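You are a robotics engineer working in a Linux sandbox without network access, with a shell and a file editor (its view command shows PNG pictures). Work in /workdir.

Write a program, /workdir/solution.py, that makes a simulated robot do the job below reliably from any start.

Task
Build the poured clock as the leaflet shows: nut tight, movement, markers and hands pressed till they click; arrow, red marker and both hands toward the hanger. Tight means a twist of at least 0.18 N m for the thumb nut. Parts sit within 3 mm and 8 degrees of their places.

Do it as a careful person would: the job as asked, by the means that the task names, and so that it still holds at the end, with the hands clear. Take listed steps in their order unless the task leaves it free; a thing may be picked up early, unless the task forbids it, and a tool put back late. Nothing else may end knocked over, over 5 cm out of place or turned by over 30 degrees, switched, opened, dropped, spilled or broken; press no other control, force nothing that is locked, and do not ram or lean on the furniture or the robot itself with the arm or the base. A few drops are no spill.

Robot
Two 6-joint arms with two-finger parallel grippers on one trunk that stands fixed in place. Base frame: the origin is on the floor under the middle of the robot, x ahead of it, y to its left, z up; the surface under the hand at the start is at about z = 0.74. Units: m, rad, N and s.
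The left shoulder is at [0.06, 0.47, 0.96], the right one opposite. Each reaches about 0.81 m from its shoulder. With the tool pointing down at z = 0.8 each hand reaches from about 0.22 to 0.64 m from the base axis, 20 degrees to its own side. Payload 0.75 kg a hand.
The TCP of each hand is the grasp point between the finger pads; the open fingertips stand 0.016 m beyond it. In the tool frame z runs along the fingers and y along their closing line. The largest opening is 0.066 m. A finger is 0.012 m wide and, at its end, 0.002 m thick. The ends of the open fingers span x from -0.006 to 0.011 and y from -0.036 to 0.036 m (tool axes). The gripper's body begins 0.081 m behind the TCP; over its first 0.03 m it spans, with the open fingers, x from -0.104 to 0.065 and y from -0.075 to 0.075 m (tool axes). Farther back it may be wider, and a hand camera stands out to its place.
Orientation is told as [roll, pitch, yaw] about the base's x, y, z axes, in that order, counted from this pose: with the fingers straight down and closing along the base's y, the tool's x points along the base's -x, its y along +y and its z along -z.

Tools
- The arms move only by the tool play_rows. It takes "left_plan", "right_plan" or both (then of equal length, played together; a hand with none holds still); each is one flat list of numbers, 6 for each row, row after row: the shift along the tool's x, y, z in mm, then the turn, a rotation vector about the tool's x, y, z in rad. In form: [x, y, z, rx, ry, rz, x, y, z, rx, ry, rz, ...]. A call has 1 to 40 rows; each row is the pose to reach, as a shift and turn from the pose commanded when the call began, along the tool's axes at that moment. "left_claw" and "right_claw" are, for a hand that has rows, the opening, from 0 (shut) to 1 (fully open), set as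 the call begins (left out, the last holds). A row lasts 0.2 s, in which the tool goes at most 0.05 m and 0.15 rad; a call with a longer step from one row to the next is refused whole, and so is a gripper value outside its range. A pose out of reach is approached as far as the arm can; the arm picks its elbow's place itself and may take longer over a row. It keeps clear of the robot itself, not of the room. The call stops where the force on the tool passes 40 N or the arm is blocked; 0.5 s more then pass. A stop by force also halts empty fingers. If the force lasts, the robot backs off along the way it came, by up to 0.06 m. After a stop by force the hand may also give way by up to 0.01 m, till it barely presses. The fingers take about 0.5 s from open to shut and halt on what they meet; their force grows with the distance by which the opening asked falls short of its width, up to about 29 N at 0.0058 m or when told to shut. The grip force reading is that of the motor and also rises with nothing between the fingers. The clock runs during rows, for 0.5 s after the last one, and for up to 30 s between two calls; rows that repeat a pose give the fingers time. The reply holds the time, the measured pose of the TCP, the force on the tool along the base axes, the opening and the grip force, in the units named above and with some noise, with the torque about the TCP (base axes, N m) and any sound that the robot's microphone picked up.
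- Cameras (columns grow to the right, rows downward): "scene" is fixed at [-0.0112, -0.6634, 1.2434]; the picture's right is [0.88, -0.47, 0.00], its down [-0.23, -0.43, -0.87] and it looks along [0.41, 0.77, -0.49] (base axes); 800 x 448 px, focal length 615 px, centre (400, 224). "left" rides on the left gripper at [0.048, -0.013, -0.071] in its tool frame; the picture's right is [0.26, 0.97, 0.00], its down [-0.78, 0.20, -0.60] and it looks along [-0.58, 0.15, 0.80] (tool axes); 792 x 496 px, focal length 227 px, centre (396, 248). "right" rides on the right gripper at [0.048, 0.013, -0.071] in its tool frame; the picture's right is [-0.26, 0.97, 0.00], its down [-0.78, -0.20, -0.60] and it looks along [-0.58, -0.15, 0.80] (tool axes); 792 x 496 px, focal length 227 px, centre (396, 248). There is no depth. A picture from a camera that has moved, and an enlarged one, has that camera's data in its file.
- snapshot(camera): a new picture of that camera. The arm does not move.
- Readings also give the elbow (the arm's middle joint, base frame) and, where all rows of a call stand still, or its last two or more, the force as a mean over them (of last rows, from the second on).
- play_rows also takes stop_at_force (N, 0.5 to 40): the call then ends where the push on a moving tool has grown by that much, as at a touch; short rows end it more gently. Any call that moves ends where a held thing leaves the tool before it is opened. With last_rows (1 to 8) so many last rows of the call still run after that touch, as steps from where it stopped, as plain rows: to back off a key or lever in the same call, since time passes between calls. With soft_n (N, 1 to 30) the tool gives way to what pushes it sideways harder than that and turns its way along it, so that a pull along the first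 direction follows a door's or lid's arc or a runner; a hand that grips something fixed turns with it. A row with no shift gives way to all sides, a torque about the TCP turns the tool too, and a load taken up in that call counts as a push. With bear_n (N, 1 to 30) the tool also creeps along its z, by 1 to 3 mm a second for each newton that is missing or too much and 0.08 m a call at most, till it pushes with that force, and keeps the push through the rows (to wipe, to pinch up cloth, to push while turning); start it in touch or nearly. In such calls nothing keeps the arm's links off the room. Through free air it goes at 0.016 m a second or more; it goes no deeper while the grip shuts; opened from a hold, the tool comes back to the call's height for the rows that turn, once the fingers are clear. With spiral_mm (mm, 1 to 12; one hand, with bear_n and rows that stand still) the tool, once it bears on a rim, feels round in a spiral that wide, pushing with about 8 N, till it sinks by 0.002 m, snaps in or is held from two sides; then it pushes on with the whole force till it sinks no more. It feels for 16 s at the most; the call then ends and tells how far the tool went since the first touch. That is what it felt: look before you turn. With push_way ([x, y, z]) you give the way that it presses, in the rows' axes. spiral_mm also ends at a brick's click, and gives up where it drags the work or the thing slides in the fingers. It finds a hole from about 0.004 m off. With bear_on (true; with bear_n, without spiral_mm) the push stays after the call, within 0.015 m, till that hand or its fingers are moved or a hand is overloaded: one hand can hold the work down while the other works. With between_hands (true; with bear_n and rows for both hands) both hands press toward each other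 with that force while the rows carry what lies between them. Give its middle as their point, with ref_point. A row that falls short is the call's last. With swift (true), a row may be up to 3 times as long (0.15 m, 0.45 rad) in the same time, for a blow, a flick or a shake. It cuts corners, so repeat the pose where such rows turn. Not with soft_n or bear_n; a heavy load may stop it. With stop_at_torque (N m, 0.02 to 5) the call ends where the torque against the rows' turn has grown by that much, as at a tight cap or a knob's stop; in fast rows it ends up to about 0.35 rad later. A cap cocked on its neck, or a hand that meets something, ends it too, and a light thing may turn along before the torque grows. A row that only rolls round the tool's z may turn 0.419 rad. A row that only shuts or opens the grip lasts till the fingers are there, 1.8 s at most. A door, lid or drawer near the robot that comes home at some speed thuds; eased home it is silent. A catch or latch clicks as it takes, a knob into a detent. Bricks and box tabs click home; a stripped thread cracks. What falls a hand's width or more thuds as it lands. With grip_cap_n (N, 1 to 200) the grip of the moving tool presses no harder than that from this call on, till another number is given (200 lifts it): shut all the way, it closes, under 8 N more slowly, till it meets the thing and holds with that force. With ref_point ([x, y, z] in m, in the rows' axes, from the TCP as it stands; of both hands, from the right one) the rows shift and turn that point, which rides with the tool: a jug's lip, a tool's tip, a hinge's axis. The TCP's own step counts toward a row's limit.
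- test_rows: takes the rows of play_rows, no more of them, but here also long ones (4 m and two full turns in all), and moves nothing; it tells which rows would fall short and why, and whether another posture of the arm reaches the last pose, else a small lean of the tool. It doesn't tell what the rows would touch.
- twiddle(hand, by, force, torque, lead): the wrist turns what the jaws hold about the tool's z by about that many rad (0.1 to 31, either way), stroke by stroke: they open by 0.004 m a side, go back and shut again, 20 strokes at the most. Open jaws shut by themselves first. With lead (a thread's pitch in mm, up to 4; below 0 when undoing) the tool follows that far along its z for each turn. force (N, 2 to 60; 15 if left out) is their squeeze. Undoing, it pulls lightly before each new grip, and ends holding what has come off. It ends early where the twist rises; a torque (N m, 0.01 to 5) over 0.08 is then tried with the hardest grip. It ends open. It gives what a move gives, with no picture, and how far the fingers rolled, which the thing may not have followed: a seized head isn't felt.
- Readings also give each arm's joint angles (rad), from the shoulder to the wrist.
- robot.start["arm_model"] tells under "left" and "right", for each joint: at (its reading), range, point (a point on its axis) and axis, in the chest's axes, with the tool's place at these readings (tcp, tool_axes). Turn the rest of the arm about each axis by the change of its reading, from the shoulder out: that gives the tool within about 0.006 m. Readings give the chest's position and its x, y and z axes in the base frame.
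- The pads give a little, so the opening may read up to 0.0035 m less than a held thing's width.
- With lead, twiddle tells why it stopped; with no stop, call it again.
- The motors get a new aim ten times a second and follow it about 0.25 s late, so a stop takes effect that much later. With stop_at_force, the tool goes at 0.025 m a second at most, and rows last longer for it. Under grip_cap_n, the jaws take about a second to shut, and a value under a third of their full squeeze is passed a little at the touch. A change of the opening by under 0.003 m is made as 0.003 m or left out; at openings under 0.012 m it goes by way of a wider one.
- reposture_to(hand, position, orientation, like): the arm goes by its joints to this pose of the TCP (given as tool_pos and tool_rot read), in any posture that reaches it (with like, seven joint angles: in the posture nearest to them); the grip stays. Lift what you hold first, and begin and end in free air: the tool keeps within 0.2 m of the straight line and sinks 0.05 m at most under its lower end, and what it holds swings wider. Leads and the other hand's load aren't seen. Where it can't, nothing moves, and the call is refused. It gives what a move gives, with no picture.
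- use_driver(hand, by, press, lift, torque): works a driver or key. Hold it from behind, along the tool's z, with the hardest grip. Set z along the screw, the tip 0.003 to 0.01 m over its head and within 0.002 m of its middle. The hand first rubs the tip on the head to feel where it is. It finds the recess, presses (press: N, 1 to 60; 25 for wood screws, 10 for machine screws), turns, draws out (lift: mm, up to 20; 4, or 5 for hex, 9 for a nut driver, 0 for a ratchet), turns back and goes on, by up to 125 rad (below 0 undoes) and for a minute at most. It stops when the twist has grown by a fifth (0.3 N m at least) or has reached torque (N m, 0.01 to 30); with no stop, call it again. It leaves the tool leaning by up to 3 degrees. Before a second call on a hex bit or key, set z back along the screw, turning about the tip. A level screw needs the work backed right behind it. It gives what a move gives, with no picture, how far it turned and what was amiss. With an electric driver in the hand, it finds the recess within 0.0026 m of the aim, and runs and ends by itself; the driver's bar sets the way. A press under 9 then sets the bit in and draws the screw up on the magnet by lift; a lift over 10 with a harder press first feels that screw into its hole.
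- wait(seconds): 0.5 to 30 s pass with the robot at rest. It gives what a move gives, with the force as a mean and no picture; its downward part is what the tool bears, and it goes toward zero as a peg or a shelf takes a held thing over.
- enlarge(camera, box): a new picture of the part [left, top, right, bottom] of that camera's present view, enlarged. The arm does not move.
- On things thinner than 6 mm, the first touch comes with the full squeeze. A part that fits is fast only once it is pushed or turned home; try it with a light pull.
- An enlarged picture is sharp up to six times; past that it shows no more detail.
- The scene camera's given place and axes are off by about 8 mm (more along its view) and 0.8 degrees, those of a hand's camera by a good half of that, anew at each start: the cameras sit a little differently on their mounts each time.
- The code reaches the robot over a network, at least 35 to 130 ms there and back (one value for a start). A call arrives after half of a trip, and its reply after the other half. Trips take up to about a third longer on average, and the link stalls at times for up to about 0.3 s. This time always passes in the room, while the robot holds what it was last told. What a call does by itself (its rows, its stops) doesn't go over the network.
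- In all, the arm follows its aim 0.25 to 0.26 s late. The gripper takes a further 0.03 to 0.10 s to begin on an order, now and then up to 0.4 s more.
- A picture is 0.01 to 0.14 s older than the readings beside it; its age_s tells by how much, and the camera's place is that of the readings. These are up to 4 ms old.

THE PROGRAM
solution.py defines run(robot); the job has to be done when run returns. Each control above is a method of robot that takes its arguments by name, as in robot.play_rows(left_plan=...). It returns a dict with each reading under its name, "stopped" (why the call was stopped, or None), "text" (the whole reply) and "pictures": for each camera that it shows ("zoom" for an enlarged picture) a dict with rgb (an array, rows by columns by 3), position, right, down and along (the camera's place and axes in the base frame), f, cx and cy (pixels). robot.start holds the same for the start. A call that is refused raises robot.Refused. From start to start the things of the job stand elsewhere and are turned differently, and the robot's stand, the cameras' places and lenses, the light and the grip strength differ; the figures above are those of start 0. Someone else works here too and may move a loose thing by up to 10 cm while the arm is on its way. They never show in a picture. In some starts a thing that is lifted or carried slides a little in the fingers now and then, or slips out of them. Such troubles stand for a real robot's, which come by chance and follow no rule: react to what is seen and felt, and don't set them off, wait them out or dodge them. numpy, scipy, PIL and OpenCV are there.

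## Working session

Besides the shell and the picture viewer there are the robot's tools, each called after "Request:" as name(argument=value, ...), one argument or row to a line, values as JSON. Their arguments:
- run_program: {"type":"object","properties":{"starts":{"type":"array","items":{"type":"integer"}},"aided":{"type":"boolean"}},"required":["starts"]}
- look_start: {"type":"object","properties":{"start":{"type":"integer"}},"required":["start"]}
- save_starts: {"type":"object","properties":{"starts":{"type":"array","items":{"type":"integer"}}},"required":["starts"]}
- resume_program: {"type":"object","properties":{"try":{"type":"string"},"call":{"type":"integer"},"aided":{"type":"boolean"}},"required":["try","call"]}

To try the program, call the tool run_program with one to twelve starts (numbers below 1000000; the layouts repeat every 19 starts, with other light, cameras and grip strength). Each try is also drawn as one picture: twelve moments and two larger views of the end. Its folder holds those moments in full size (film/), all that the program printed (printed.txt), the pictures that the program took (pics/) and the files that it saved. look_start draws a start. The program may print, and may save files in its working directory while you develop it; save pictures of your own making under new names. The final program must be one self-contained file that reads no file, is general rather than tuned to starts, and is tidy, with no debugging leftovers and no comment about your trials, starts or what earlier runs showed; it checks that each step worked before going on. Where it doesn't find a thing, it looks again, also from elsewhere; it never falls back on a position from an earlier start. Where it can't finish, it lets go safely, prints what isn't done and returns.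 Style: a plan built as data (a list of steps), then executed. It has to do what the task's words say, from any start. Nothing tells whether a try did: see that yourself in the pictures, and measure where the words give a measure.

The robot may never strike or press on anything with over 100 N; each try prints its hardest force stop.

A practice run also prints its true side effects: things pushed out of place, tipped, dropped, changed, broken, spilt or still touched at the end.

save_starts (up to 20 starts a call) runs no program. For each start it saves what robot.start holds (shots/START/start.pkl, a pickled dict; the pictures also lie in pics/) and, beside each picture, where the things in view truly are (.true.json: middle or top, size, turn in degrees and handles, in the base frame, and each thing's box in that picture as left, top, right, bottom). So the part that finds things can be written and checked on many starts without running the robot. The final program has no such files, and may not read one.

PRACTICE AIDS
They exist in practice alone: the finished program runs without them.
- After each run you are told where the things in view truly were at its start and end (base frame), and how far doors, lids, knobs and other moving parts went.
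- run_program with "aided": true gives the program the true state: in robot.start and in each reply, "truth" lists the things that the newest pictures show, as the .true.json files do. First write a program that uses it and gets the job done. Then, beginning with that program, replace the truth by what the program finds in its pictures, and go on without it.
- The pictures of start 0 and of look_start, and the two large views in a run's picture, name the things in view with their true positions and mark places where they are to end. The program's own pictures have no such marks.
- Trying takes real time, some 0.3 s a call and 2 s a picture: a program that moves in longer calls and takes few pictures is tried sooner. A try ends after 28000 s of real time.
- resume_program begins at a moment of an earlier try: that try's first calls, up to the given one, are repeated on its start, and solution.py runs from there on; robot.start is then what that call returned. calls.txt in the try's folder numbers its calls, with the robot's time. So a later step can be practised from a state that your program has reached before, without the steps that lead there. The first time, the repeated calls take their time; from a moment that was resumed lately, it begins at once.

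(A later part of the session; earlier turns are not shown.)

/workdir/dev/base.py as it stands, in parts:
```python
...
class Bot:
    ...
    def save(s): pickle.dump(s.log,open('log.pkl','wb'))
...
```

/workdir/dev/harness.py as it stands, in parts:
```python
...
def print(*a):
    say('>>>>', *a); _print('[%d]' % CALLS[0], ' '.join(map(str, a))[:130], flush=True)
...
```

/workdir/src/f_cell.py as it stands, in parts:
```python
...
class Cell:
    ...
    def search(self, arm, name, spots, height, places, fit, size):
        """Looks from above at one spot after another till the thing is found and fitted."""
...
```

Request:
run_program(
  starts=[40,41,42,43,44,45,46,47,48,49,50,51],
  aided=true,
)

```text
start 40: the program ran to its end; ended at 1134 s after 922 calls; force stops 0; side effects: none; picture: runs/037_start40/film.png
truly, at the start (base frame, m): clock case middle [0.499, 0.133, 0.753], turned -158.0 degrees; poured dial middle [0.478, 0.463, 0.792], turned -93.0 degrees; rubber washer middle [0.502, -0.084, 0.754], turned 90.0 degrees; clock movement middle [0.321, 0.473, 0.771], turned -93.0 degrees; thumb nut middle [0.59, -0.119, 0.748], turned 136.0 degrees; twelve marker middle [0.347, -0.186, 0.75], turned 90.0 degrees; hour marker middle [0.398, -0.237, 0.75], turned 90.0 degrees; hour marker middle [0.347, -0.082, 0.75], turned 90.0 degrees; quarter marker middle [0.397, -0.133, 0.75], turned 90.0 degrees; hour marker middle [0.447, -0.185, 0.75], turned 90.0 degrees; hour marker middle [0.348, -0.238, 0.75], turned 90.0 degrees; quarter marker middle [0.447, -0.081, 0.75], turned 90.0 degrees; hour marker middle [0.347, -0.134, 0.75], turned 90.0 degrees; hour marker middle [0.397, -0.185, 0.75], turned 90.0 degrees; quarter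 marker middle [0.448, -0.237, 0.75], turned 90.0 degrees; hour marker middle [0.397, -0.081, 0.75], turned 90.0 degrees
truly, at the end (base frame, m): clock case middle [0.365, 0.076, 0.753], turned -67.0 degrees; poured dial middle [0.342, 0.067, 0.77], turned -68.0 degrees; rubber washer middle [0.343, 0.067, 0.774], turned 143.0 degrees; clock movement middle [0.339, 0.065, 0.775], turned -67.0 degrees; thumb nut middle [0.343, 0.067, 0.78], turned 83.0 degrees; twelve marker middle [0.414, 0.097, 0.778], turned 61.0 degrees; hour marker middle [0.332, -0.01, 0.778], turned 92.0 degrees; hour marker middle [0.353, 0.144, 0.778], turned 155.0 degrees; hour marker middle [0.295, 0.005, 0.778], turned 69.0 degrees; hour marker middle [0.404, 0.02, 0.778], turned 152.0 degrees; quarter marker middle [0.313, 0.139, 0.778], turned 80.0 degrees; hour marker middle [0.39, 0.129, 0.778], turned 152.0 degrees; hour marker middle [0.42, 0.057, 0.778], turned 60.0 degrees; quarter marker middle [0.372, -0.005, 0.778], turned 91.0 degrees; hour marker middle [0.281, 0.115, 0.778], turned 96.0 degrees; hour marker middle [0.265, 0.077, 0.778], turned 120.0 degrees
[94] press the movement into the case: the movement does not click home
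[129] press the movement into the case: the movement is no longer where it was
[181] press the movement into the case: the movement does not click home
[355] press the movement into the case: the movement does not find its seat
[413] lay the dial on the case: stopped in row 5 (left hand): the held thing left the tool; the commanded pose is now the measured one
[455] slip on the thumb nut: the thumb nut is no longer where it was
[921] The clock is built.
[922] end; sim 1134 real 1824 s

start 41: the program ran to its end; ended at 922 s after 731 calls; force stops 0; side effects: none; picture: runs/037_start41/film.png
truly, at the start (base frame, m): clock case middle [0.371, 0.112, 0.753], turned 135.0 degrees; poured dial middle [0.472, 0.413, 0.792], turned -94.0 degrees; rubber washer middle [0.44, -0.096, 0.754], turned 92.0 degrees; clock movement middle [0.314, 0.423, 0.771], turned -94.0 degrees; thumb nut middle [0.615, -0.159, 0.744], turned -64.0 degrees; twelve marker middle [0.288, -0.202, 0.75], turned 92.0 degrees; hour marker middle [0.339, -0.252, 0.75], turned 92.0 degrees; hour marker middle [0.285, -0.098, 0.75], turned 92.0 degrees; quarter marker middle [0.336, -0.148, 0.75], turned 92.0 degrees; hour marker middle [0.388, -0.199, 0.75], turned 92.0 degrees; hour marker middle [0.289, -0.254, 0.75], turned 92.0 degrees; quarter marker middle [0.385, -0.095, 0.75], turned 92.0 degrees; hour marker middle [0.286, -0.15, 0.75], turned 92.0 degrees; hour marker middle [0.338, -0.2, 0.75], turned 92.0 degrees; quarter marker middle [0.389, -0.251, 0.75], turned 92.0 degrees; hour marker middle [0.335, -0.096, 0.75], turned 92.0 degrees
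truly, at the end (base frame, m): clock case middle [0.348, 0.063, 0.753], turned -75.0 degrees; poured dial middle [0.325, 0.057, 0.77], turned -75.0 degrees; rubber washer middle [0.325, 0.057, 0.774], turned 84.0 degrees; clock movement middle [0.32, 0.056, 0.775], turned -75.0 degrees; thumb nut middle [0.325, 0.057, 0.78], turned -86.0 degrees; twelve marker middle [0.4, 0.076, 0.778], turned 52.0 degrees; hour marker middle [0.379, 0.001, 0.778], turned 144.0 degrees; hour marker middle [0.27, 0.112, 0.778], turned 64.0 degrees; quarter marker middle [0.249, 0.037, 0.778], turned 122.0 degrees; hour marker middle [0.269, 0.002, 0.778], turned 71.0 degrees; hour marker middle [0.304, -0.019, 0.778], turned 96.0 degrees; quarter marker middle [0.305, 0.132, 0.778], turned 74.0 degrees; hour marker middle [0.38, 0.111, 0.778], turned 153.0 degrees; hour marker middle [0.4, 0.036, 0.778], turned 49.0 degrees; quarter marker middle [0.344, -0.019, 0.778], turned 96.0 degrees; hour marker middle [0.249, 0.077, 0.778], turned 113.0 degrees
[171] press the movement into the case: the movement does not click home
[186] press the movement into the case: the movement is no longer where it was
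[214] press the movement into the case: stopped in row 1 (left hand): the held thing left the tool; the commanded pose is now the measur
[730] The clock is built.
[731] end; sim 922 real 1515 s

start 42: the program ran to its end; ended at 826 s after 636 calls; force stops 0; side effects: none; picture: runs/037_start42/film.png
truly, at the start (base frame, m): clock case middle [0.438, 0.118, 0.753], turned -166.0 degrees; poured dial middle [0.454, 0.416, 0.792], turned -98.0 degrees; rubber washer middle [0.437, -0.068, 0.754], turned 93.0 degrees; clock movement middle [0.298, 0.437, 0.771], turned -98.0 degrees; thumb nut middle [0.577, -0.1, 0.744], turned 131.0 degrees; twelve marker middle [0.287, -0.177, 0.75], turned 93.0 degrees; hour marker middle [0.34, -0.226, 0.75], turned 93.0 degrees; hour marker middle [0.282, -0.073, 0.75], turned 93.0 degrees; quarter marker middle [0.335, -0.123, 0.75], turned 93.0 degrees; hour marker middle [0.387, -0.172, 0.75], turned 93.0 degrees; hour marker middle [0.29, -0.229, 0.75], turned 93.0 degrees; quarter marker middle [0.382, -0.068, 0.75], turned 93.0 degrees; hour marker middle [0.285, -0.125, 0.75], turned 93.0 degrees; hour marker middle [0.337, -0.174, 0.75], turned 93.0 degrees; quarter marker middle [0.39, -0.224, 0.75], turned 93.0 degrees; hour marker middle [0.332, -0.071, 0.75], turned 93.0 degrees
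truly, at the end (base frame, m): clock case middle [0.36, 0.083, 0.753], turned -66.0 degrees; poured dial middle [0.339, 0.074, 0.77], turned -67.0 degrees; rubber washer middle [0.339, 0.073, 0.774], turned 88.0 degrees; clock movement middle [0.334, 0.071, 0.775], turned -65.0 degrees; thumb nut middle [0.339, 0.073, 0.78], turned 135.0 degrees; twelve marker middle [0.41, 0.104, 0.778], turned 53.0 degrees; hour marker middle [0.401, 0.027, 0.778], turned 154.0 degrees; hour marker middle [0.276, 0.121, 0.778], turned 61.0 degrees; quarter marker middle [0.267, 0.043, 0.778], turned 121.0 degrees; hour marker middle [0.292, 0.012, 0.778], turned 64.0 degrees; hour marker middle [0.329, -0.004, 0.778], turned 94.0 degrees; quarter marker middle [0.308, 0.146, 0.778], turned 171.0 degrees; hour marker middle [0.261, 0.083, 0.778], turned 83.0 degrees; hour marker middle [0.416, 0.064, 0.778], turned 52.0 degrees; quarter marker middle [0.369, 0.002, 0.778], turned 93.0 degrees; hour marker middle [0.348, 0.151, 0.778], turned 152.0 degrees
[48] press the movement into the case: the movement is no longer where it was
[175] slip on the thumb nut: the fingers missed what they were to take
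[635] The clock is built.
[636] end; sim 826 real 1324 s

start 43: the program ran to its end; ended at 833 s after 597 calls; force stops 0; side effects: none; picture: runs/037_start43/film.png
truly, at the start (base frame, m): clock case middle [0.384, 0.145, 0.753], turned -54.0 degrees; poured dial middle [0.44, 0.417, 0.792], turned -94.0 degrees; rubber washer middle [0.447, -0.09, 0.754], turned 90.0 degrees; clock movement middle [0.283, 0.427, 0.771], turned -94.0 degrees; thumb nut middle [0.636, -0.156, 0.744], turned -94.0 degrees; twelve marker middle [0.292, -0.191, 0.75], turned 90.0 degrees; hour marker middle [0.342, -0.243, 0.75], turned 90.0 degrees; hour marker middle [0.292, -0.087, 0.75], turned 90.0 degrees; quarter marker middle [0.342, -0.139, 0.75], turned 90.0 degrees; hour marker middle [0.392, -0.191, 0.75], turned 90.0 degrees; hour marker middle [0.292, -0.243, 0.75], turned 90.0 degrees; quarter marker middle [0.392, -0.087, 0.75], turned 90.0 degrees; hour marker middle [0.292, -0.139, 0.75], turned 90.0 degrees; hour marker middle [0.342, -0.191, 0.75], turned 90.0 degrees; quarter marker middle [0.392, -0.243, 0.75], turned 90.0 degrees; hour marker middle [0.342, -0.087, 0.75], turned 90.0 degrees
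truly, at the end (base frame, m): clock case middle [0.338, 0.065, 0.753], turned -68.0 degrees; poured dial middle [0.316, 0.056, 0.769], turned -68.0 degrees; rubber washer middle [0.316, 0.057, 0.774], turned 154.0 degrees; clock movement middle [0.312, 0.054, 0.775], turned -68.0 degrees; thumb nut middle [0.316, 0.056, 0.78], turned -83.0 degrees; twelve marker middle [0.388, 0.085, 0.778], turned 53.0 degrees; hour marker middle [0.378, 0.008, 0.778], turned 38.0 degrees; hour marker middle [0.327, 0.133, 0.778], turned 152.0 degrees; quarter marker middle [0.244, 0.026, 0.778], turned 120.0 degrees; hour marker middle [0.268, -0.006, 0.778], turned 67.0 degrees; hour marker middle [0.305, -0.022, 0.778], turned 93.0 degrees; quarter marker middle [0.287, 0.128, 0.778], turned 70.0 degrees; hour marker middle [0.254, 0.104, 0.778], turned 179.0 degrees; hour marker middle [0.393, 0.045, 0.778], turned 50.0 degrees; quarter marker middle [0.345, -0.017, 0.778], turned 92.0 degrees; hour marker middle [0.239, 0.066, 0.778], turned 5.0 degrees
[370] press on the white marker at 8: the white marker is no longer where it was
[596] The clock is built.
[597] end; sim 833 real 1355 s

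start 44: the program ran to its end; ended at 207 s after 158 calls; force stops 0; side effects: none; picture: runs/037_start44/film.png
truly, at the start (base frame, m): clock case middle [0.435, 0.031, 0.753], turned 53.0 degrees; poured dial middle [0.481, 0.302, 0.792], turned -86.0 degrees; rubber washer middle [0.488, -0.214, 0.754], turned 92.0 degrees; clock movement middle [0.323, 0.292, 0.771], turned -86.0 degrees; thumb nut middle [0.726, -0.256, 0.744], turned -140.0 degrees; twelve marker middle [0.337, -0.321, 0.75], turned 92.0 degrees; hour marker middle [0.389, -0.371, 0.75], turned 92.0 degrees; hour marker middle [0.333, -0.217, 0.75], turned 92.0 degrees; quarter marker middle [0.385, -0.267, 0.75], turned 92.0 degrees; hour marker middle [0.437, -0.317, 0.75], turned 92.0 degrees; hour marker middle [0.339, -0.373, 0.75], turned 92.0 degrees; quarter marker middle [0.433, -0.213, 0.75], turned 92.0 degrees; hour marker middle [0.335, -0.269, 0.75], turned 92.0 degrees; hour marker middle [0.387, -0.319, 0.75], turned 92.0 degrees; quarter marker middle [0.439, -0.369, 0.75], turned 92.0 degrees; hour marker middle [0.383, -0.215, 0.75], turned 92.0 degrees
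truly, at the end (base frame, m): clock case middle [0.364, -0.001, 0.753], turned -59.0 degrees; poured dial middle [0.419, 0.088, 0.76], turned -75.0 degrees; rubber washer middle [0.488, -0.214, 0.754], turned 92.0 degrees; clock movement middle [0.339, -0.015, 0.775], turned -59.0 degrees; thumb nut middle [0.726, -0.256, 0.744], turned -140.0 degrees; twelve marker middle [0.337, -0.321, 0.75], turned 92.0 degrees; hour marker middle [0.389, -0.371, 0.75], turned 92.0 degrees; hour marker middle [0.333, -0.217, 0.75], turned 92.0 degrees; quarter marker middle [0.385, -0.267, 0.75], turned 92.0 degrees; hour marker middle [0.437, -0.317, 0.75], turned 92.0 degrees; hour marker middle [0.339, -0.373, 0.75], turned 92.0 degrees; quarter marker middle [0.433, -0.213, 0.75], turned 92.0 degrees; hour marker middle [0.335, -0.269, 0.75], turned 92.0 degrees; hour marker middle [0.387, -0.319, 0.75], turned 92.0 degrees; quarter marker middle [0.439, -0.369, 0.75], turned 92.0 degrees; hour marker middle [0.383, -0.215, 0.75], turned 92.0 degrees
[85] lay the dial on the case: stopped in row 10 (left hand): the held thing left the tool; the commanded pose is now the measured one
[102] lay the dial on the case: the fingers missed what they were to take
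[117] lay the dial on the case: the fingers missed what they were to take
[129] lay the dial on the case: the fingers missed what they were to take
[142] lay the dial on the case: the fingers missed what they were to take
[155] lay the dial on the case: the fingers missed what they were to take
[157] Not done: lay the dial on the case; bring the arms into line; slip on the washer; slip on the thumb nut; tighten the thumb nut; pr
[158] end; sim 207 real 324 s

start 45: the program ran to its end; ended at 746 s after 546 calls; force stops 0; side effects: none; picture: runs/037_start45/film.png
truly, at the start (base frame, m): clock case middle [0.4, 0.126, 0.753], turned -55.0 degrees; poured dial middle [0.457, 0.434, 0.792], turned -77.0 degrees; rubber washer middle [0.447, -0.09, 0.754], turned 90.0 degrees; clock movement middle [0.303, 0.397, 0.771], turned -77.0 degrees; thumb nut middle [0.572, -0.064, 0.744], turned -118.0 degrees; twelve marker middle [0.292, -0.191, 0.75], turned 90.0 degrees; hour marker middle [0.342, -0.243, 0.75], turned 90.0 degrees; hour marker middle [0.292, -0.087, 0.75], turned 90.0 degrees; quarter marker middle [0.342, -0.139, 0.75], turned 90.0 degrees; hour marker middle [0.392, -0.191, 0.75], turned 90.0 degrees; hour marker middle [0.292, -0.243, 0.75], turned 90.0 degrees; quarter marker middle [0.392, -0.087, 0.75], turned 90.0 degrees; hour marker middle [0.292, -0.139, 0.75], turned 90.0 degrees; hour marker middle [0.342, -0.191, 0.75], turned 90.0 degrees; quarter marker middle [0.392, -0.243, 0.75], turned 90.0 degrees; hour marker middle [0.342, -0.087, 0.75], turned 90.0 degrees
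truly, at the end (base frame, m): clock case middle [0.333, 0.087, 0.753], turned -65.0 degrees; poured dial middle [0.312, 0.077, 0.77], turned -66.0 degrees; rubber washer middle [0.312, 0.076, 0.774], turned 75.0 degrees; clock movement middle [0.307, 0.075, 0.775], turned -65.0 degrees; thumb nut middle [0.312, 0.077, 0.78], turned -157.0 degrees; twelve marker middle [0.383, 0.109, 0.778], turned 60.0 degrees; hour marker middle [0.304, -0.001, 0.778], turned 90.0 degrees; hour marker middle [0.319, 0.154, 0.778], turned 140.0 degrees; quarter marker middle [0.241, 0.044, 0.778], turned 121.0 degrees; hour marker middle [0.266, 0.013, 0.778], turned 80.0 degrees; hour marker middle [0.375, 0.031, 0.778], turned 28.0 degrees; quarter marker middle [0.28, 0.147, 0.778], turned 68.0 degrees; hour marker middle [0.357, 0.14, 0.778], turned 152.0 degrees; hour marker middle [0.389, 0.069, 0.778], turned 60.0 degrees; quarter marker middle [0.344, 0.005, 0.778], turned 86.0 degrees; hour marker middle [0.248, 0.122, 0.778], turned 89.0 degrees
[545] The clock is built.
[546] end; sim 746 real 1189 s

start 46: the program ran to its end; ended at 814 s after 706 calls; force stops 0; side effects: none; picture: runs/037_start46/film.png
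truly, at the start (base frame, m): clock case middle [0.464, 0.209, 0.753], turned -33.0 degrees; poured dial middle [0.442, 0.489, 0.792], turned -99.0 degrees; rubber washer middle [0.444, 0.005, 0.754], turned 87.0 degrees; clock movement middle [0.285, 0.514, 0.771], turned -99.0 degrees; thumb nut middle [0.625, -0.067, 0.744], turned -152.0 degrees; twelve marker middle [0.284, -0.088, 0.75], turned 87.0 degrees; hour marker middle [0.331, -0.142, 0.75], turned 87.0 degrees; hour marker middle [0.289, 0.016, 0.75], turned 87.0 degrees; quarter marker middle [0.336, -0.039, 0.75], turned 87.0 degrees; hour marker middle [0.383, -0.093, 0.75], turned 87.0 degrees; hour marker middle [0.281, -0.14, 0.75], turned 87.0 degrees; quarter marker middle [0.389, 0.011, 0.75], turned 87.0 degrees; hour marker middle [0.286, -0.036, 0.75], turned 87.0 degrees; hour marker middle [0.334, -0.091, 0.75], turned 87.0 degrees; quarter marker middle [0.381, -0.145, 0.75], turned 87.0 degrees; hour marker middle [0.339, 0.013, 0.75], turned 87.0 degrees
truly, at the end (base frame, m): clock case middle [0.346, 0.185, 0.753], turned -65.0 degrees; poured dial middle [0.324, 0.175, 0.77], turned -65.0 degrees; rubber washer middle [0.324, 0.175, 0.774], turned 73.0 degrees; clock movement middle [0.32, 0.173, 0.775], turned -65.0 degrees; thumb nut middle [0.324, 0.175, 0.78], turned -99.0 degrees; twelve marker middle [0.395, 0.207, 0.778], turned 106.0 degrees; hour marker middle [0.388, 0.13, 0.778], turned 53.0 degrees; hour marker middle [0.26, 0.22, 0.778], turned 154.0 degrees; quarter marker middle [0.253, 0.142, 0.778], turned 84.0 degrees; hour marker middle [0.279, 0.111, 0.778], turned 47.0 degrees; hour marker middle [0.317, 0.097, 0.778], turned 67.0 degrees; quarter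 marker middle [0.291, 0.245, 0.778], turned 155.0 degrees; hour marker middle [0.402, 0.167, 0.778], turned 126.0 degrees; quarter marker middle [0.357, 0.104, 0.778], turned 121.0 degrees; hour marker middle [0.331, 0.252, 0.778], turned 109.0 degrees; hour marker middle [0.246, 0.182, 0.778], turned 55.0 degrees
[149] slip on the thumb nut: stopped in row 5 (right hand): the held thing left the tool; the commanded pose is now the measured one
[528] press on the white marker at 2: the white marker is no longer where it was
[705] The clock is built.
[706] end; sim 814 real 1355 s

start 47: the program ran to its end; ended at 770 s after 566 calls; force stops 0; side effects: none; picture: runs/037_start47/film.png
truly, at the start (base frame, m): clock case middle [0.413, 0.138, 0.753], turned -113.0 degrees; poured dial middle [0.464, 0.422, 0.792], turned -83.0 degrees; rubber washer middle [0.447, -0.09, 0.754], turned 90.0 degrees; clock movement middle [0.307, 0.403, 0.771], turned -83.0 degrees; thumb nut middle [0.671, -0.161, 0.744], turned 158.0 degrees; twelve marker middle [0.292, -0.191, 0.75], turned 90.0 degrees; hour marker middle [0.342, -0.243, 0.75], turned 90.0 degrees; hour marker middle [0.292, -0.087, 0.75], turned 90.0 degrees; quarter marker middle [0.342, -0.139, 0.75], turned 90.0 degrees; hour marker middle [0.392, -0.191, 0.75], turned 90.0 degrees; hour marker middle [0.292, -0.243, 0.75], turned 90.0 degrees; quarter marker middle [0.392, -0.087, 0.75], turned 90.0 degrees; hour marker middle [0.292, -0.139, 0.75], turned 90.0 degrees; hour marker middle [0.342, -0.191, 0.75], turned 90.0 degrees; quarter marker middle [0.392, -0.243, 0.75], turned 90.0 degrees; hour marker middle [0.342, -0.087, 0.75], turned 90.0 degrees
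truly, at the end (base frame, m): clock case middle [0.346, 0.068, 0.753], turned -67.0 degrees; poured dial middle [0.325, 0.058, 0.77], turned -66.0 degrees; rubber washer middle [0.324, 0.058, 0.774], turned 89.0 degrees; clock movement middle [0.32, 0.056, 0.775], turned -66.0 degrees; thumb nut middle [0.325, 0.058, 0.78], turned 86.0 degrees; twelve marker middle [0.396, 0.09, 0.778], turned 51.0 degrees; hour marker middle [0.388, 0.012, 0.778], turned 40.0 degrees; hour marker middle [0.262, 0.104, 0.778], turned 80.0 degrees; quarter marker middle [0.253, 0.026, 0.778], turned 122.0 degrees; hour marker middle [0.279, -0.005, 0.778], turned 67.0 degrees; hour marker middle [0.317, -0.02, 0.778], turned 92.0 degrees; quarter marker middle [0.293, 0.129, 0.778], turned 70.0 degrees; hour marker middle [0.371, 0.121, 0.778], turned 151.0 degrees; hour marker middle [0.402, 0.05, 0.778], turned 51.0 degrees; quarter marker middle [0.356, -0.013, 0.778], turned 91.0 degrees; hour marker middle [0.333, 0.135, 0.778], turned 152.0 degrees
[132] slip on the thumb nut: the thumb nut is no longer where it was
[565] The clock is built.
[566] end; sim 770 real 1319 s

start 48: the program ran to its end; ended at 790 s after 612 calls; force stops 0; side effects: none; picture: runs/037_start48/film.png
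truly, at the start (base frame, m): clock case middle [0.494, 0.025, 0.753], turned 16.0 degrees; poured dial middle [0.514, 0.312, 0.792], turned -85.0 degrees; rubber washer middle [0.497, -0.19, 0.754], turned 90.0 degrees; clock movement middle [0.356, 0.299, 0.771], turned -85.0 degrees; thumb nut middle [0.72, -0.243, 0.744], turned -125.0 degrees; twelve marker middle [0.342, -0.291, 0.75], turned 90.0 degrees; hour marker middle [0.392, -0.343, 0.75], turned 90.0 degrees; hour marker middle [0.342, -0.187, 0.75], turned 90.0 degrees; quarter marker middle [0.392, -0.239, 0.75], turned 90.0 degrees; hour marker middle [0.442, -0.291, 0.75], turned 90.0 degrees; hour marker middle [0.342, -0.343, 0.75], turned 90.0 degrees; quarter marker middle [0.442, -0.187, 0.75], turned 90.0 degrees; hour marker middle [0.342, -0.239, 0.75], turned 90.0 degrees; hour marker middle [0.392, -0.291, 0.75], turned 90.0 degrees; quarter marker middle [0.442, -0.343, 0.75], turned 90.0 degrees; hour marker middle [0.392, -0.187, 0.75], turned 90.0 degrees
truly, at the end (base frame, m): clock case middle [0.34, -0.009, 0.753], turned -66.0 degrees; poured dial middle [0.318, -0.018, 0.77], turned -67.0 degrees; rubber washer middle [0.319, -0.019, 0.774], turned 82.0 degrees; clock movement middle [0.314, -0.021, 0.775], turned -66.0 degrees; thumb nut middle [0.318, -0.019, 0.78], turned -177.0 degrees; twelve marker middle [0.39, 0.012, 0.778], turned 52.0 degrees; hour marker middle [0.308, -0.096, 0.778], turned 98.0 degrees; hour marker middle [0.328, 0.059, 0.778], turned 61.0 degrees; quarter marker middle [0.246, -0.049, 0.778], turned 140.0 degrees; hour marker middle [0.271, -0.08, 0.778], turned 80.0 degrees; hour marker middle [0.38, -0.065, 0.778], turned 88.0 degrees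; quarter marker middle [0.288, 0.054, 0.778], turned 100.0 degrees; hour marker middle [0.365, 0.044, 0.778], turned 50.0 degrees; hour marker middle [0.396, -0.028, 0.778], turned 92.0 degrees; quarter marker middle [0.348, -0.09, 0.778], turned 90.0 degrees; hour marker middle [0.256, 0.029, 0.778], turned 90.0 degrees
[122] slip on the thumb nut: the thumb nut is no longer where it was
[570] press on the minute hand: the minute hand is no longer where it was
[582] press on the minute hand: the minute hand is no longer where it was
[611] The clock is built.
[612] end; sim 790 real 1324 s

start 49: the program ran to its end; ended at 790 s after 612 calls; force stops 0; side effects: none; picture: runs/037_start49/film.png
truly, at the start (base frame, m): clock case middle [0.466, 0.062, 0.753], turned 82.0 degrees; poured dial middle [0.46, 0.442, 0.792], turned -81.0 degrees; rubber washer middle [0.452, -0.127, 0.754], turned 85.0 degrees; clock movement middle [0.304, 0.417, 0.771], turned -81.0 degrees; thumb nut middle [0.6, -0.14, 0.744], turned -91.0 degrees; twelve marker middle [0.288, -0.213, 0.75], turned 85.0 degrees; hour marker middle [0.333, -0.269, 0.75], turned 85.0 degrees; hour marker middle [0.298, -0.109, 0.75], turned 85.0 degrees; quarter marker middle [0.343, -0.166, 0.75], turned 85.0 degrees; hour marker middle [0.388, -0.222, 0.75], turned 85.0 degrees; hour marker middle [0.283, -0.265, 0.75], turned 85.0 degrees; quarter marker middle [0.397, -0.119, 0.75], turned 85.0 degrees; hour marker middle [0.293, -0.161, 0.75], turned 85.0 degrees; hour marker middle [0.338, -0.218, 0.75], turned 85.0 degrees; quarter marker middle [0.383, -0.274, 0.75], turned 85.0 degrees; hour marker middle [0.347, -0.114, 0.75], turned 85.0 degrees
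truly, at the end (base frame, m): clock case middle [0.353, 0.046, 0.753], turned -64.0 degrees; poured dial middle [0.332, 0.035, 0.769], turned -63.0 degrees; rubber washer middle [0.331, 0.035, 0.774], turned 82.0 degrees; clock movement middle [0.327, 0.034, 0.775], turned -64.0 degrees; thumb nut middle [0.332, 0.036, 0.78], turned -91.0 degrees; twelve marker middle [0.402, 0.071, 0.778], turned 45.0 degrees; hour marker middle [0.397, -0.007, 0.778], turned 32.0 degrees; hour marker middle [0.336, 0.113, 0.778], turned 146.0 degrees; quarter marker middle [0.262, 0.0, 0.778], turned 107.0 degrees; hour marker middle [0.41, 0.031, 0.778], turned 52.0 degrees; hour marker middle [0.289, -0.03, 0.778], turned 63.0 degrees; quarter marker middle [0.297, 0.105, 0.778], turned 76.0 degrees; hour marker middle [0.267, 0.078, 0.778], turned 67.0 degrees; hour marker middle [0.254, 0.04, 0.778], turned 96.0 degrees; quarter marker middle [0.367, -0.034, 0.778], turned 87.0 degrees; hour marker middle [0.328, -0.042, 0.778], turned 75.0 degrees
[611] The clock is built.
[612] end; sim 790 real 1269 s

start 50: the program ran to its end; ended at 738 s after 534 calls; force stops 0; side effects: none; picture: runs/037_start50/film.png
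truly, at the start (base frame, m): clock case middle [0.343, 0.195, 0.753], turned 71.0 degrees; poured dial middle [0.447, 0.474, 0.792], turned -100.0 degrees; rubber washer middle [0.439, -0.027, 0.754], turned 96.0 degrees; clock movement middle [0.291, 0.5, 0.771], turned -100.0 degrees; thumb nut middle [0.531, -0.196, 0.748], turned -109.0 degrees; twelve marker middle [0.296, -0.145, 0.75], turned 96.0 degrees; hour marker middle [0.351, -0.191, 0.75], turned 96.0 degrees; hour marker middle [0.284, -0.041, 0.75], turned 96.0 degrees; quarter marker middle [0.34, -0.087, 0.75], turned 96.0 degrees; hour marker middle [0.395, -0.134, 0.75], turned 96.0 degrees; hour marker middle [0.302, -0.196, 0.75], turned 96.0 degrees; quarter marker middle [0.384, -0.03, 0.75], turned 96.0 degrees; hour marker middle [0.29, -0.093, 0.75], turned 96.0 degrees; hour marker middle [0.345, -0.139, 0.75], turned 96.0 degrees; quarter marker middle [0.401, -0.185, 0.75], turned 96.0 degrees; hour marker middle [0.334, -0.036, 0.75], turned 96.0 degrees
truly, at the end (base frame, m): clock case middle [0.352, 0.131, 0.753], turned -63.0 degrees; poured dial middle [0.331, 0.12, 0.77], turned -62.0 degrees; rubber washer middle [0.331, 0.12, 0.774], turned 64.0 degrees; clock movement middle [0.326, 0.118, 0.775], turned -63.0 degrees; thumb nut middle [0.331, 0.12, 0.78], turned -135.0 degrees; twelve marker middle [0.4, 0.156, 0.778], turned 168.0 degrees; hour marker middle [0.397, 0.078, 0.778], turned 156.0 degrees; hour marker middle [0.265, 0.162, 0.778], turned 65.0 degrees; quarter marker middle [0.262, 0.084, 0.778], turned 67.0 degrees; hour marker middle [0.289, 0.054, 0.778], turned 75.0 degrees; hour marker middle [0.327, 0.042, 0.778], turned 75.0 degrees; quarter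 marker middle [0.295, 0.189, 0.778], turned 176.0 degrees; hour marker middle [0.253, 0.123, 0.778], turned 60.0 degrees; hour marker middle [0.409, 0.116, 0.778], turned 156.0 degrees; quarter marker middle [0.367, 0.051, 0.778], turned 135.0 degrees; hour marker middle [0.334, 0.198, 0.778], turned 157.0 degrees
[533] The clock is built.
[534] end; sim 738 real 1189 s

start 51: the program ran to its end; ended at 813 s after 663 calls; force stops 0; side effects: none; picture: runs/037_start51/film.png
truly, at the start (base frame, m): clock case middle [0.377, -0.021, 0.753], turned -107.0 degrees; poured dial middle [0.467, 0.319, 0.792], turned -84.0 degrees; rubber washer middle [0.436, -0.195, 0.754], turned 92.0 degrees; clock movement middle [0.309, 0.304, 0.771], turned -84.0 degrees; thumb nut middle [0.567, -0.21, 0.744], turned 38.0 degrees; twelve marker middle [0.286, -0.303, 0.75], turned 92.0 degrees; hour marker middle [0.338, -0.353, 0.75], turned 92.0 degrees; hour marker middle [0.281, -0.199, 0.75], turned 92.0 degrees; quarter marker middle [0.333, -0.249, 0.75], turned 92.0 degrees; hour marker middle [0.386, -0.298, 0.75], turned 92.0 degrees; hour marker middle [0.288, -0.355, 0.75], turned 92.0 degrees; quarter marker middle [0.381, -0.195, 0.75], turned 92.0 degrees; hour marker middle [0.283, -0.251, 0.75], turned 92.0 degrees; hour marker middle [0.336, -0.301, 0.75], turned 92.0 degrees; quarter marker middle [0.388, -0.35, 0.75], turned 92.0 degrees; hour marker middle [0.331, -0.197, 0.75], turned 92.0 degrees
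truly, at the end (base frame, m): clock case middle [0.354, 0.029, 0.753], turned -58.0 degrees; poured dial middle [0.335, 0.016, 0.77], turned -57.0 degrees; rubber washer middle [0.335, 0.017, 0.774], turned 107.0 degrees; clock movement middle [0.33, 0.014, 0.775], turned -57.0 degrees; thumb nut middle [0.334, 0.016, 0.78], turned 14.0 degrees; twelve marker middle [0.401, 0.058, 0.778], turned 51.0 degrees; hour marker middle [0.404, -0.02, 0.778], turned 40.0 degrees; hour marker middle [0.266, 0.052, 0.778], turned 93.0 degrees; quarter marker middle [0.269, -0.026, 0.778], turned 101.0 degrees; hour marker middle [0.299, -0.053, 0.778], turned 93.0 degrees; hour marker middle [0.339, -0.062, 0.778], turned 94.0 degrees; quarter marker middle [0.293, 0.082, 0.778], turned 73.0 degrees; hour marker middle [0.257, 0.012, 0.778], turned 92.0 degrees; hour marker middle [0.413, 0.02, 0.778], turned 40.0 degrees; quarter marker middle [0.377, -0.05, 0.778], turned 91.0 degrees; hour marker middle [0.331, 0.094, 0.778], turned 53.0 degrees
[215] tighten the thumb nut: the fingers missed the nut
[413] press on the white marker at 11: the white marker is no longer where it was
[662] The clock is built.
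[663] end; sim 813 real 1362 s
```

```bash
cd /workdir; python3 -c "
from PIL import Image
im=Image.open('runs/037_start40/film.png'); print(im.size)"; ls runs/037_start40/film; for s in 40 41 44; do echo "== $s"; awk '/STEP 3/,/STEP 4/' runs/037_start$s/log.txt | grep -v "fit_movement None" | cut -c1-150 | sed -E 's/ +/ /g; s/press the movement into the case: //' | head -$([ $s = 44 ] && echo 0 || echo 46); done
```

```text
(1280, 1000)
00_0s.png
01_47s.png
02_87s.png
03_122s.png
04_181s.png
05_257s.png
06_399s.png
07_554s.png
08_721s.png
09_843s.png
10_986s.png
11_1134s.png
== 40
[37 59s] ==== STEP 3 press the movement into the case
[41 64s] fit_movement [317.7 467.4 741.9] h-4.1 t0.3 q0.90 n179 | true clock movement [0.321, 0.473] h-3 t0 z[0.744, 0.797]
[41 64s] chose movement 0
[45 68s] located [317.8 468.6 743.3] h-3.8 t0.0 moved [0.1 1.2 1.4] | true clock movement [0.321, 0.473] h-3 t0 z[0.744, 0.797]
[50 73s] take [-0.4 -0.1 -0.7] mm [-0.1 0.3 -0.1] deg F[-0.3, -0.4, 0.6] w54.9
[52 76s] refit [-0.1 -0. 0.2] mm [0.2 0.7 0.2] deg q0.82 n141
[61 84s] lined [ 0.8 -0.7 9.3] tilt 0.7 h0.1 F[0.6, -2.1, -1.3] w54.9
[62 85s] lower 4 [-0.1 0.4 6.1] tilt 0.5 h0.1 F[-3.3, 5.8, 7.8] w54.9
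[63 86s] push 8 [-0.1 0.3 6. ] tilt 0.6 h0.0 F[-1.6, 2.8, 11.6] w54.9
[64 87s] lower -6 [ 1.7 -2.3 13.2] tilt 1.2 h-0.0 F[4.4, -5.4, -3.2] w54.9
[64 87s] PECK movement False
[65 87s] refit [-0.1 0.1 -0. ] mm [-0.2 -0.1 -0.2] deg q0.84 n145
[65 87s] lined [ 1.7 -2.2 13.4] tilt 1.0 h0.2 F[4.4, -5.4, -3.2] w54.9
[66 88s] lower 4 [ 0.5 -0.5 6. ] tilt 0.5 h0.3 F[-2.0, 3.1, 5.0] w54.9
[67 89s] push 8 [ 0.5 -0.7 5.8] tilt 0.5 h0.4 F[1.1, -2.1, 12.2] w54.9
[68 90s] lower -6 [ 2.4 -2.9 13.5] tilt 1.2 h0.4 F[4.0, -5.7, -4.7] w54.9
[68 90s] PECK movement False
[69 90s] refit [ 0.1 -0. -0. ] mm [0.1 0.2 0. ] deg q0.85 n147
[71 92s] lined [ 0.6 -1.4 10.7] tilt 0.8 h0.1 F[3.0, -4.7, -4.1] w54.9
[72 93s] lower 4 [ 0.3 -0.6 6.1] tilt 0.7 h0.1 F[-2.3, 4.3, 6.8] w54.9
[73 94s] push 8 [ 0.4 -0.6 6. ] tilt 0.7 h0.1 F[-2.5, 4.7, 12.2] w54.9
[74 95s] lower -6 [ 2.2 -3.1 12.9] tilt 1.3 h0.1 F[4.0, -5.5, -3.9] w54.9
[74 95s] PECK movement False
[75 95s] refit [-0. -0. -0.] mm [ 0. -0. 0.] deg q0.85 n148
[81 100s] lined [ 0.9 -0.5 10.8] tilt 0.6 h-0.2 F[-4.3, 8.4, -0.5] w54.9
[82 101s] lower 4 [1.3 0.2 6.2] tilt 0.4 h-0.4 F[-2.0, 2.8, 9.2] w54.9
[83 102s] push 8 [-0.3 -0. 2.4] tilt 0.4 h-0.3 F[-1.1, 0.2, 9.9] w54.9
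[83 102s] PECK movement True
[84 103s] push 20 [-0.2 -0.1 2.5] tilt 0.4 h-0.3 F[-2.1, 2.7, 2.5] w54.9
[85 105s] push 28 [-0. -0.3 2.5] tilt 0.4 h-0.3 F[-2.6, 2.6, 2.4] w54.9
[87 107s] PRESS ON left pitch 1 [334.7 65. 765.4]
[90 110s] lower [ 1.3 -1.5 2.9] F[-5.2, 7.4, 10.9] w30.1
[91 112s] push 22 [ 1.1 -1.5 3.1] F[-1.3, 1.9, 1.2] w29.7
[92 114s] push 30 [ 1.1 -1.4 3.1] F[-0.7, 1.7, -0.7] w29.7
[93 115s] push 38 [ 1. -1.5 3. ] F[-1.7, 2.3, 0.5] w29.7
[94 116s] >>>> the movement does not click home
[96 119s] recovered
[124 159s] fit_movement [335.2 63.9 747.1] h22.7 t2.5 q0.63 n126 | true clock movement [0.34, 0.065] h23 t7 z[0.748, 0.808]
[124 159s] chose movement -1
[129 164s] >>>> the movement is no longer where it was
[131 166s] recovered
[151 194s] fit_movement [334.8 64.1 747.3] h22.8 t2.4 q0.61 n122 | true clock movement [0.34, 0.065] h23 t7 z[0.748, 0.808]
[151 194s] chose movement 0
[155 196s] fit_movement [336.2 65. 748.2] h22.9 t7.1 q0.92 n180 | true clock movement [0.34, 0.065] h23 t7 z[0.748, 0.808]
[159 199s] fit_movement [335.2 64.9 748.8] h23.0 t6.8 q0.73 n135 | true clock movement [0.34, 0.065] h23 t7 z[0.748, 0.808]
[159 199s] located [335.2 64.9 748.8] h23.0 t6.8 moved [0.4 0.8 1.6] | true clock movement [0.34, 0.065] h23 t7 z[0.748, 0.808]
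== 41
[36 60s] ==== STEP 3 press the movement into the case
[40 65s] fit_movement [311.9 430.8 741.7] h-2.6 t0.2 q0.88 n175 | true clock movement [0.314, 0.423] h-4 t0 z[0.744, 0.797]
[40 65s] chose movement 0
[44 68s] located [311.8 430.3 743.4] h-2.7 t0.0 moved [-0.1 -0.4 1.6] | true clock movement [0.314, 0.423] h-4 t0 z[0.744, 0.797]
[49 74s] take [-0.1 0.3 -0.3] mm [-0. -0.2 0.4] deg F[-1.7, -0.9, -0.6] w54.9
[51 77s] refit [ 2.2 -0.9 2.5] mm [ 1. 0.6 -0.8] deg q0.56 n96
[60 85s] lined [ 1.7 -1. 9.4] tilt 1.7 h0.1 F[2.4, -3.2, -1.5] w54.9
[61 86s] lower 4 [ 0.3 -1.7 8.7] tilt 1.7 h0.2 F[-2.1, 4.0, 10.6] w54.9
[62 87s] push 8 [-1.3 -0.3 5.7] tilt 1.2 h0.2 F[-1.7, 0.6, 5.6] w55.1
[63 88s] lower -6 [-1.7 -1.3 10.5] tilt 1.7 h0.4 F[1.8, -2.1, -5.0] w54.9
[63 88s] PECK movement False
[64 88s] refit [-3.5 1.4 1.6] mm [-1.7 -4.1 -0.5] deg q0.53 n89
[68 92s] lined [ 1.5 -2.4 12.5] tilt 0.7 h-0.1 F[1.3, -1.3, -1.6] w54.9
[69 93s] lower 4 [0.3 0.5 7.4] tilt 0.3 h-0.1 F[0.6, -1.2, 5.9] w54.9
[70 94s] push 8 [0.5 1.4 6.5] tilt 0.4 h-0.1 F[1.1, -2.8, 6.3] w54.9
[71 95s] lower -6 [ 2.3 0.1 13.7] tilt 0.8 h-0.2 F[2.3, -4.6, -4.3] w54.9
[71 95s] PECK movement False
[72 95s] refit [0.6 0.1 0.2] mm [0.6 0.7 0.9] deg q0.87 n147
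[77 99s] lined [ 0.9 -0.4 10. ] tilt 1.1 h0.1 F[-1.9, 2.1, -0.4] w54.9
[78 100s] lower 4 [-0.3 0.4 6.1] tilt 0.9 h0.2 F[-4.1, 4.9, 7.2] w54.9
[79 101s] push 8 [-0.3 0.5 5.5] tilt 0.9 h0.2 F[1.5, -2.6, 12.3] w55.1
[80 102s] lower -6 [ 1.5 -3. 12.5] tilt 1.8 h0.3 F[3.4, -6.8, -4.8] w54.9
[80 102s] PECK movement False
[81 102s] refit [-0. 0.2 -0.3] mm [-0.8 0.1 -0.1] deg q0.79 n133
[82 104s] lined [ 1.9 -1.8 12.7] tilt 1.0 h0.2 F[2.5, -4.3, -1.7] w54.9
[83 105s] lower 4 [0.1 1.1 6. ] tilt 0.5 h0.1 F[-2.0, 3.1, 6.3] w54.9
[84 106s] push 8 [0.2 1. 5.8] tilt 0.5 h0.2 F[-0.3, -0.8, 11.8] w54.9
[85 107s] lower -6 [ 2.1 -2.1 13. ] tilt 1.1 h0.3 F[4.1, -6.4, -3.7] w54.9
[85 107s] PECK movement False
[86 107s] refit [ 0. 0. -0.1] mm [-0.1 0.1 -0. ] deg q0.84 n141
[95 115s] lined [-0.3 -1.6 10.7] tilt 1.1 h-0.2 F[-3.5, 2.8, 1.4] w54.9
[96 116s] lower 4 [-0.4 -1.8 5.7] tilt 1.2 h-0.3 F[-5.3, 7.4, 11.2] w54.9
[97 117s] push 8 [-0.5 -1.8 5.6] tilt 1.2 h-0.3 F[-2.4, 1.4, 14.9] w54.9
[98 118s] lower -6 [ 1.4 -5. 10.9] tilt 1.5 h-0.3 F[3.9, -7.2, -4.7] w54.9
[98 118s] PECK movement False
[99 118s] refit [-0.1 -0. -0.1] mm [ 0.1 -0.3 -0.1] deg q0.82 n138
[101 120s] lined [ 2. -2.2 11.1] tilt 0.6 h-0.2 F[-0.3, 0.9, -0.4] w54.9
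[102 121s] lower 4 [0.4 0.4 6. ] tilt 0.6 h-0.2 F[-6.0, 7.3, 10.2] w54.9
[103 122s] push 8 [0.4 0.3 5.6] tilt 0.6 h-0.2 F[-1.2, 1.4, 13.0] w54.9
[104 123s] lower -6 [ 1.5 -1.1 10.3] tilt 0.5 h-0.0 F[1.0, -1.5, -4.3] w54.9
[104 123s] PECK movement False
[105 123s] refit [ 0. 0.1 -0.3] mm [-0.4 -0.1 0. ] deg q0.81 n137
[106 124s] lined [ 0.3 -0.7 11.3] tilt 0.8 h-0.2 F[-2.3, 3.1, -0.6] w54.9
[107 125s] lower 4 [-0.7 1.7 5.3] tilt 1.7 h-0.3 F[-4.7, 5.1, 7.9] w54.9
[108 126s] push 8 [-0.7 1.7 4.8] tilt 1.8 h-0.3 F[-3.7, 4.1, 13.7] w54.9
[109 127s] lower -6 [ 0.7 1.1 10.8] tilt 1.4 h-0.3 F[1.3, -3.5, -4.8] w54.9
== 44
```

View /workdir/runs/037_start40/film.png

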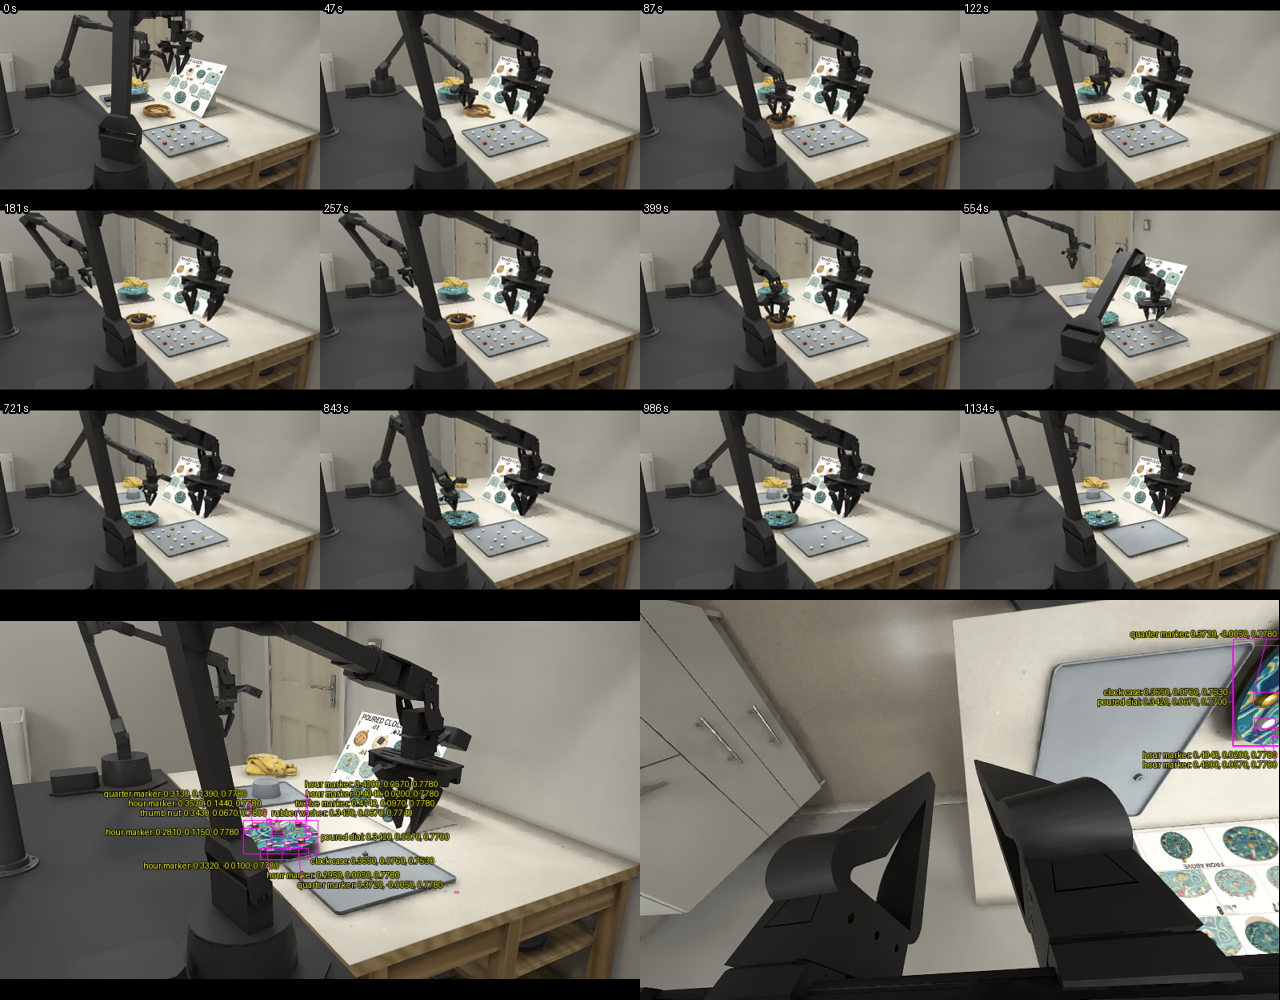

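```bash
cd /workdir && cat > /tmp/mv.py <<'EOF'
import re,glob,numpy as np
for f in sorted(glob.glob('runs/037_*/log.txt')+glob.glob('runs/034_*/log.txt')+glob.glob('runs/031_*/log.txt')):
    t=open(f).read(); 
    if 'STEP 3' not in t: continue
    t=t[t.index('STEP 3'):]; t=t[:t.index('STEP 4')] if 'STEP 4' in t else t
    out=[]; a=np.radians(25); R=np.array([[np.cos(a),np.sin(a)],[-np.sin(a),np.cos(a)]]); q=0; cur=''
    for l in t.split('\n'):
        m=re.search(r'(lower 4|push 8|push 20) +\[([^]]*)\] tilt (\S+) h(\S+)',l)
        if 'chose' in l: out.append('Q'+l.split()[-1])
        if m:
            v=np.array(m[2].split(),float); u=R@v[:2]
            if m[1]=='lower 4': cur='(%.1f %.1f|%.0f'%(u[0],u[1],v[2])
            elif m[1]=='push 8': cur+='>%.1f %.1f|%.0f'%(u[0],u[1],v[2])
        if 'PECK' in l: out.append(cur+(')+' if 'True' in l else ')'))
        if 'snap' in l: out.append('SNAP')
    print(f[5:16],len(out),' '.join(out)[-330:])
EOF
python3 /tmp/mv.py
```

```text
031_start19 2 (0.3 0.3|2)+ SNAP
031_start21 2 (-0.6 2.2|1)+ SNAP
031_start23 3 (0.2 -1.0|8>0.2 -1.0|8) (-0.2 0.5|6>-0.3 0.4|4)+ SNAP
031_start24 3 (0.2 -1.3|6>0.3 -1.2|6) (0.3 1.9|1)+ SNAP
031_start26 2 (-0.1 0.7|3)+ SNAP
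031_start27 2 (1.0 -0.9|6>-1.1 1.6|2)+ SNAP
031_start31 2 (0.0 0.5|3)+ SNAP
031_start32 2 (-0.4 -0.5|5>-0.1 1.2|0)+ SNAP
034_start1/ 4 Q0 Q-1 (0.1 0.4|2)+ SNAP
034_start10 4 Q0 Q-1 (-0.3 1.3|3)+ SNAP
034_start11 6 Q0 Q-1 (-0.0 1.3|6>0.2 0.6|4)+ Q0 (-0.3 1.7|1)+ SNAP
034_start14 4 Q0 Q-1 (0.0 0.8|3)+ SNAP
034_start15 3 Q0 Q-1 Q0
034_start3/ 5 Q0 Q-1 (-0.1 0.6|6>-0.1 0.4|6) (-0.7 1.4|2)+ SNAP
034_start6/ 6 Q0 Q-1 (0.4 -1.4|6>0.1 0.3|3)+ Q0 (0.2 -0.1|6>0.2 1.8|1)+ SNAP
034_start9/ 5 Q0 Q-1 Q0 (-0.0 1.9|2)+ SNAP
037_start40 28 7>1.1 0.7|6) (-1.2 0.2|6>-1.3 0.3|6) (0.7 -1.1|6>0.7 -1.2|6) (0.3 0.6|6>0.4 0.6|6) (-1.1 0.5|6>-0.2 0.2|4) (1.3 -0.3|6>0.5 0.4|4) (-1.5 0.7|7>-1.6 0.8|6) (0.5 -2.7|6>0.4 -2.2|6) (1.6 0.5|7>1.7 0.6|6) (-1.7 0.7|5>-1.4 0.5|5) (1.6 -1.7|7>1.3 -1.8|6) (-0.0 0.7|6>-0.1 0.7|6) (-1.2 -2.0|6>-1.2 -2.0|6) Q-1 (0.5 1.3|2>0.4 0.8|-0)+ SNAP
037_start41 20 ) (-0.1 0.5|6>-0.1 0.6|6) (0.6 1.0|6>0.6 0.8|6) (-1.1 -1.5|6>-1.2 -1.4|6) (0.5 0.2|6>0.5 0.1|6) (0.1 1.8|5>0.1 1.8|5) (-0.9 -2.4|7>-0.8 -2.4|6) (1.5 -1.6|7>1.5 -1.6|6) (-0.7 1.0|6>-0.7 0.8|6) (0.0 -1.8|6>-0.3 -1.1|6) (0.3 1.3|6>0.2 1.2|6) (-1.3 -0.9|6>-1.3 -0.9|6) (1.2 -0.2|5>-0.4 0.2|2)+ Q-1 Q0 Q2 (-0.4 0.7|2>-0.3 0.5|-1)+ SNAP
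037_start42 7 Q0 Q-1 (0.7 -0.7|7>0.5 0.3|5) (0.5 -0.6|6>0.3 -0.6|6) (-1.0 1.2|7>-0.9 0.6|7) (-0.1 0.6|3>0.3 0.5|1)+ SNAP
037_start43 3 Q0 (0.2 0.7|4>0.4 0.7|1)+ SNAP
037_start44 4 Q0 (0.7 -1.0|6>0.2 -0.3|6) (0.6 1.6|2>0.4 0.4|1)+ SNAP
037_start45 3 Q0 (0.3 0.9|5>-0.1 1.3|0)+ SNAP
037_start46 5 Q0 (0.1 -0.8|6>0.1 -0.8|6) (1.0 0.2|6>0.3 0.1|5) (-0.6 2.7|1)+ SNAP
037_start47 5 Q0 (0.6 -1.1|6>0.6 -1.1|6) (-0.5 1.2|7>-0.5 1.1|6) (0.2 1.1|1)+ SNAP
037_start48 3 Q0 (-0.5 2.3|1)+ SNAP
037_start49 3 Q0 (-0.2 1.2|2>-0.1 1.0|-0)+ SNAP
037_start50 4 Q0 (-0.2 -0.7|6>-0.1 -0.7|6) (-0.3 1.3|2>-0.1 0.7|1)+ SNAP
037_start51 3 Q0 (0.2 2.6|0)+ SNAP
```

```bash
cd /workdir && ls runs/037_start41/ov_00* | tr '\n' ' '; python3 - <<'EOF'
from PIL import Image
ims=[Image.open(f'/workdir/runs/{f}.jpg').crop((200,60,600,360)).resize((800,600),Image.LANCZOS) for f in ('037_start41/ov_0081','037_start40/ov_0069')]
o=Image.new('RGB',(1600,600)); [o.paste(i,(800*k,0)) for k,i in enumerate(ims)]; o.save('/workdir/pics/m.png')
EOF
```

```text
runs/037_start41/ov_0051.jpg runs/037_start41/ov_0064.jpg runs/037_start41/ov_0072.jpg runs/037_start41/ov_0081.jpg runs/037_start41/ov_0086.jpg runs/037_start41/ov_0099.jpg 
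```

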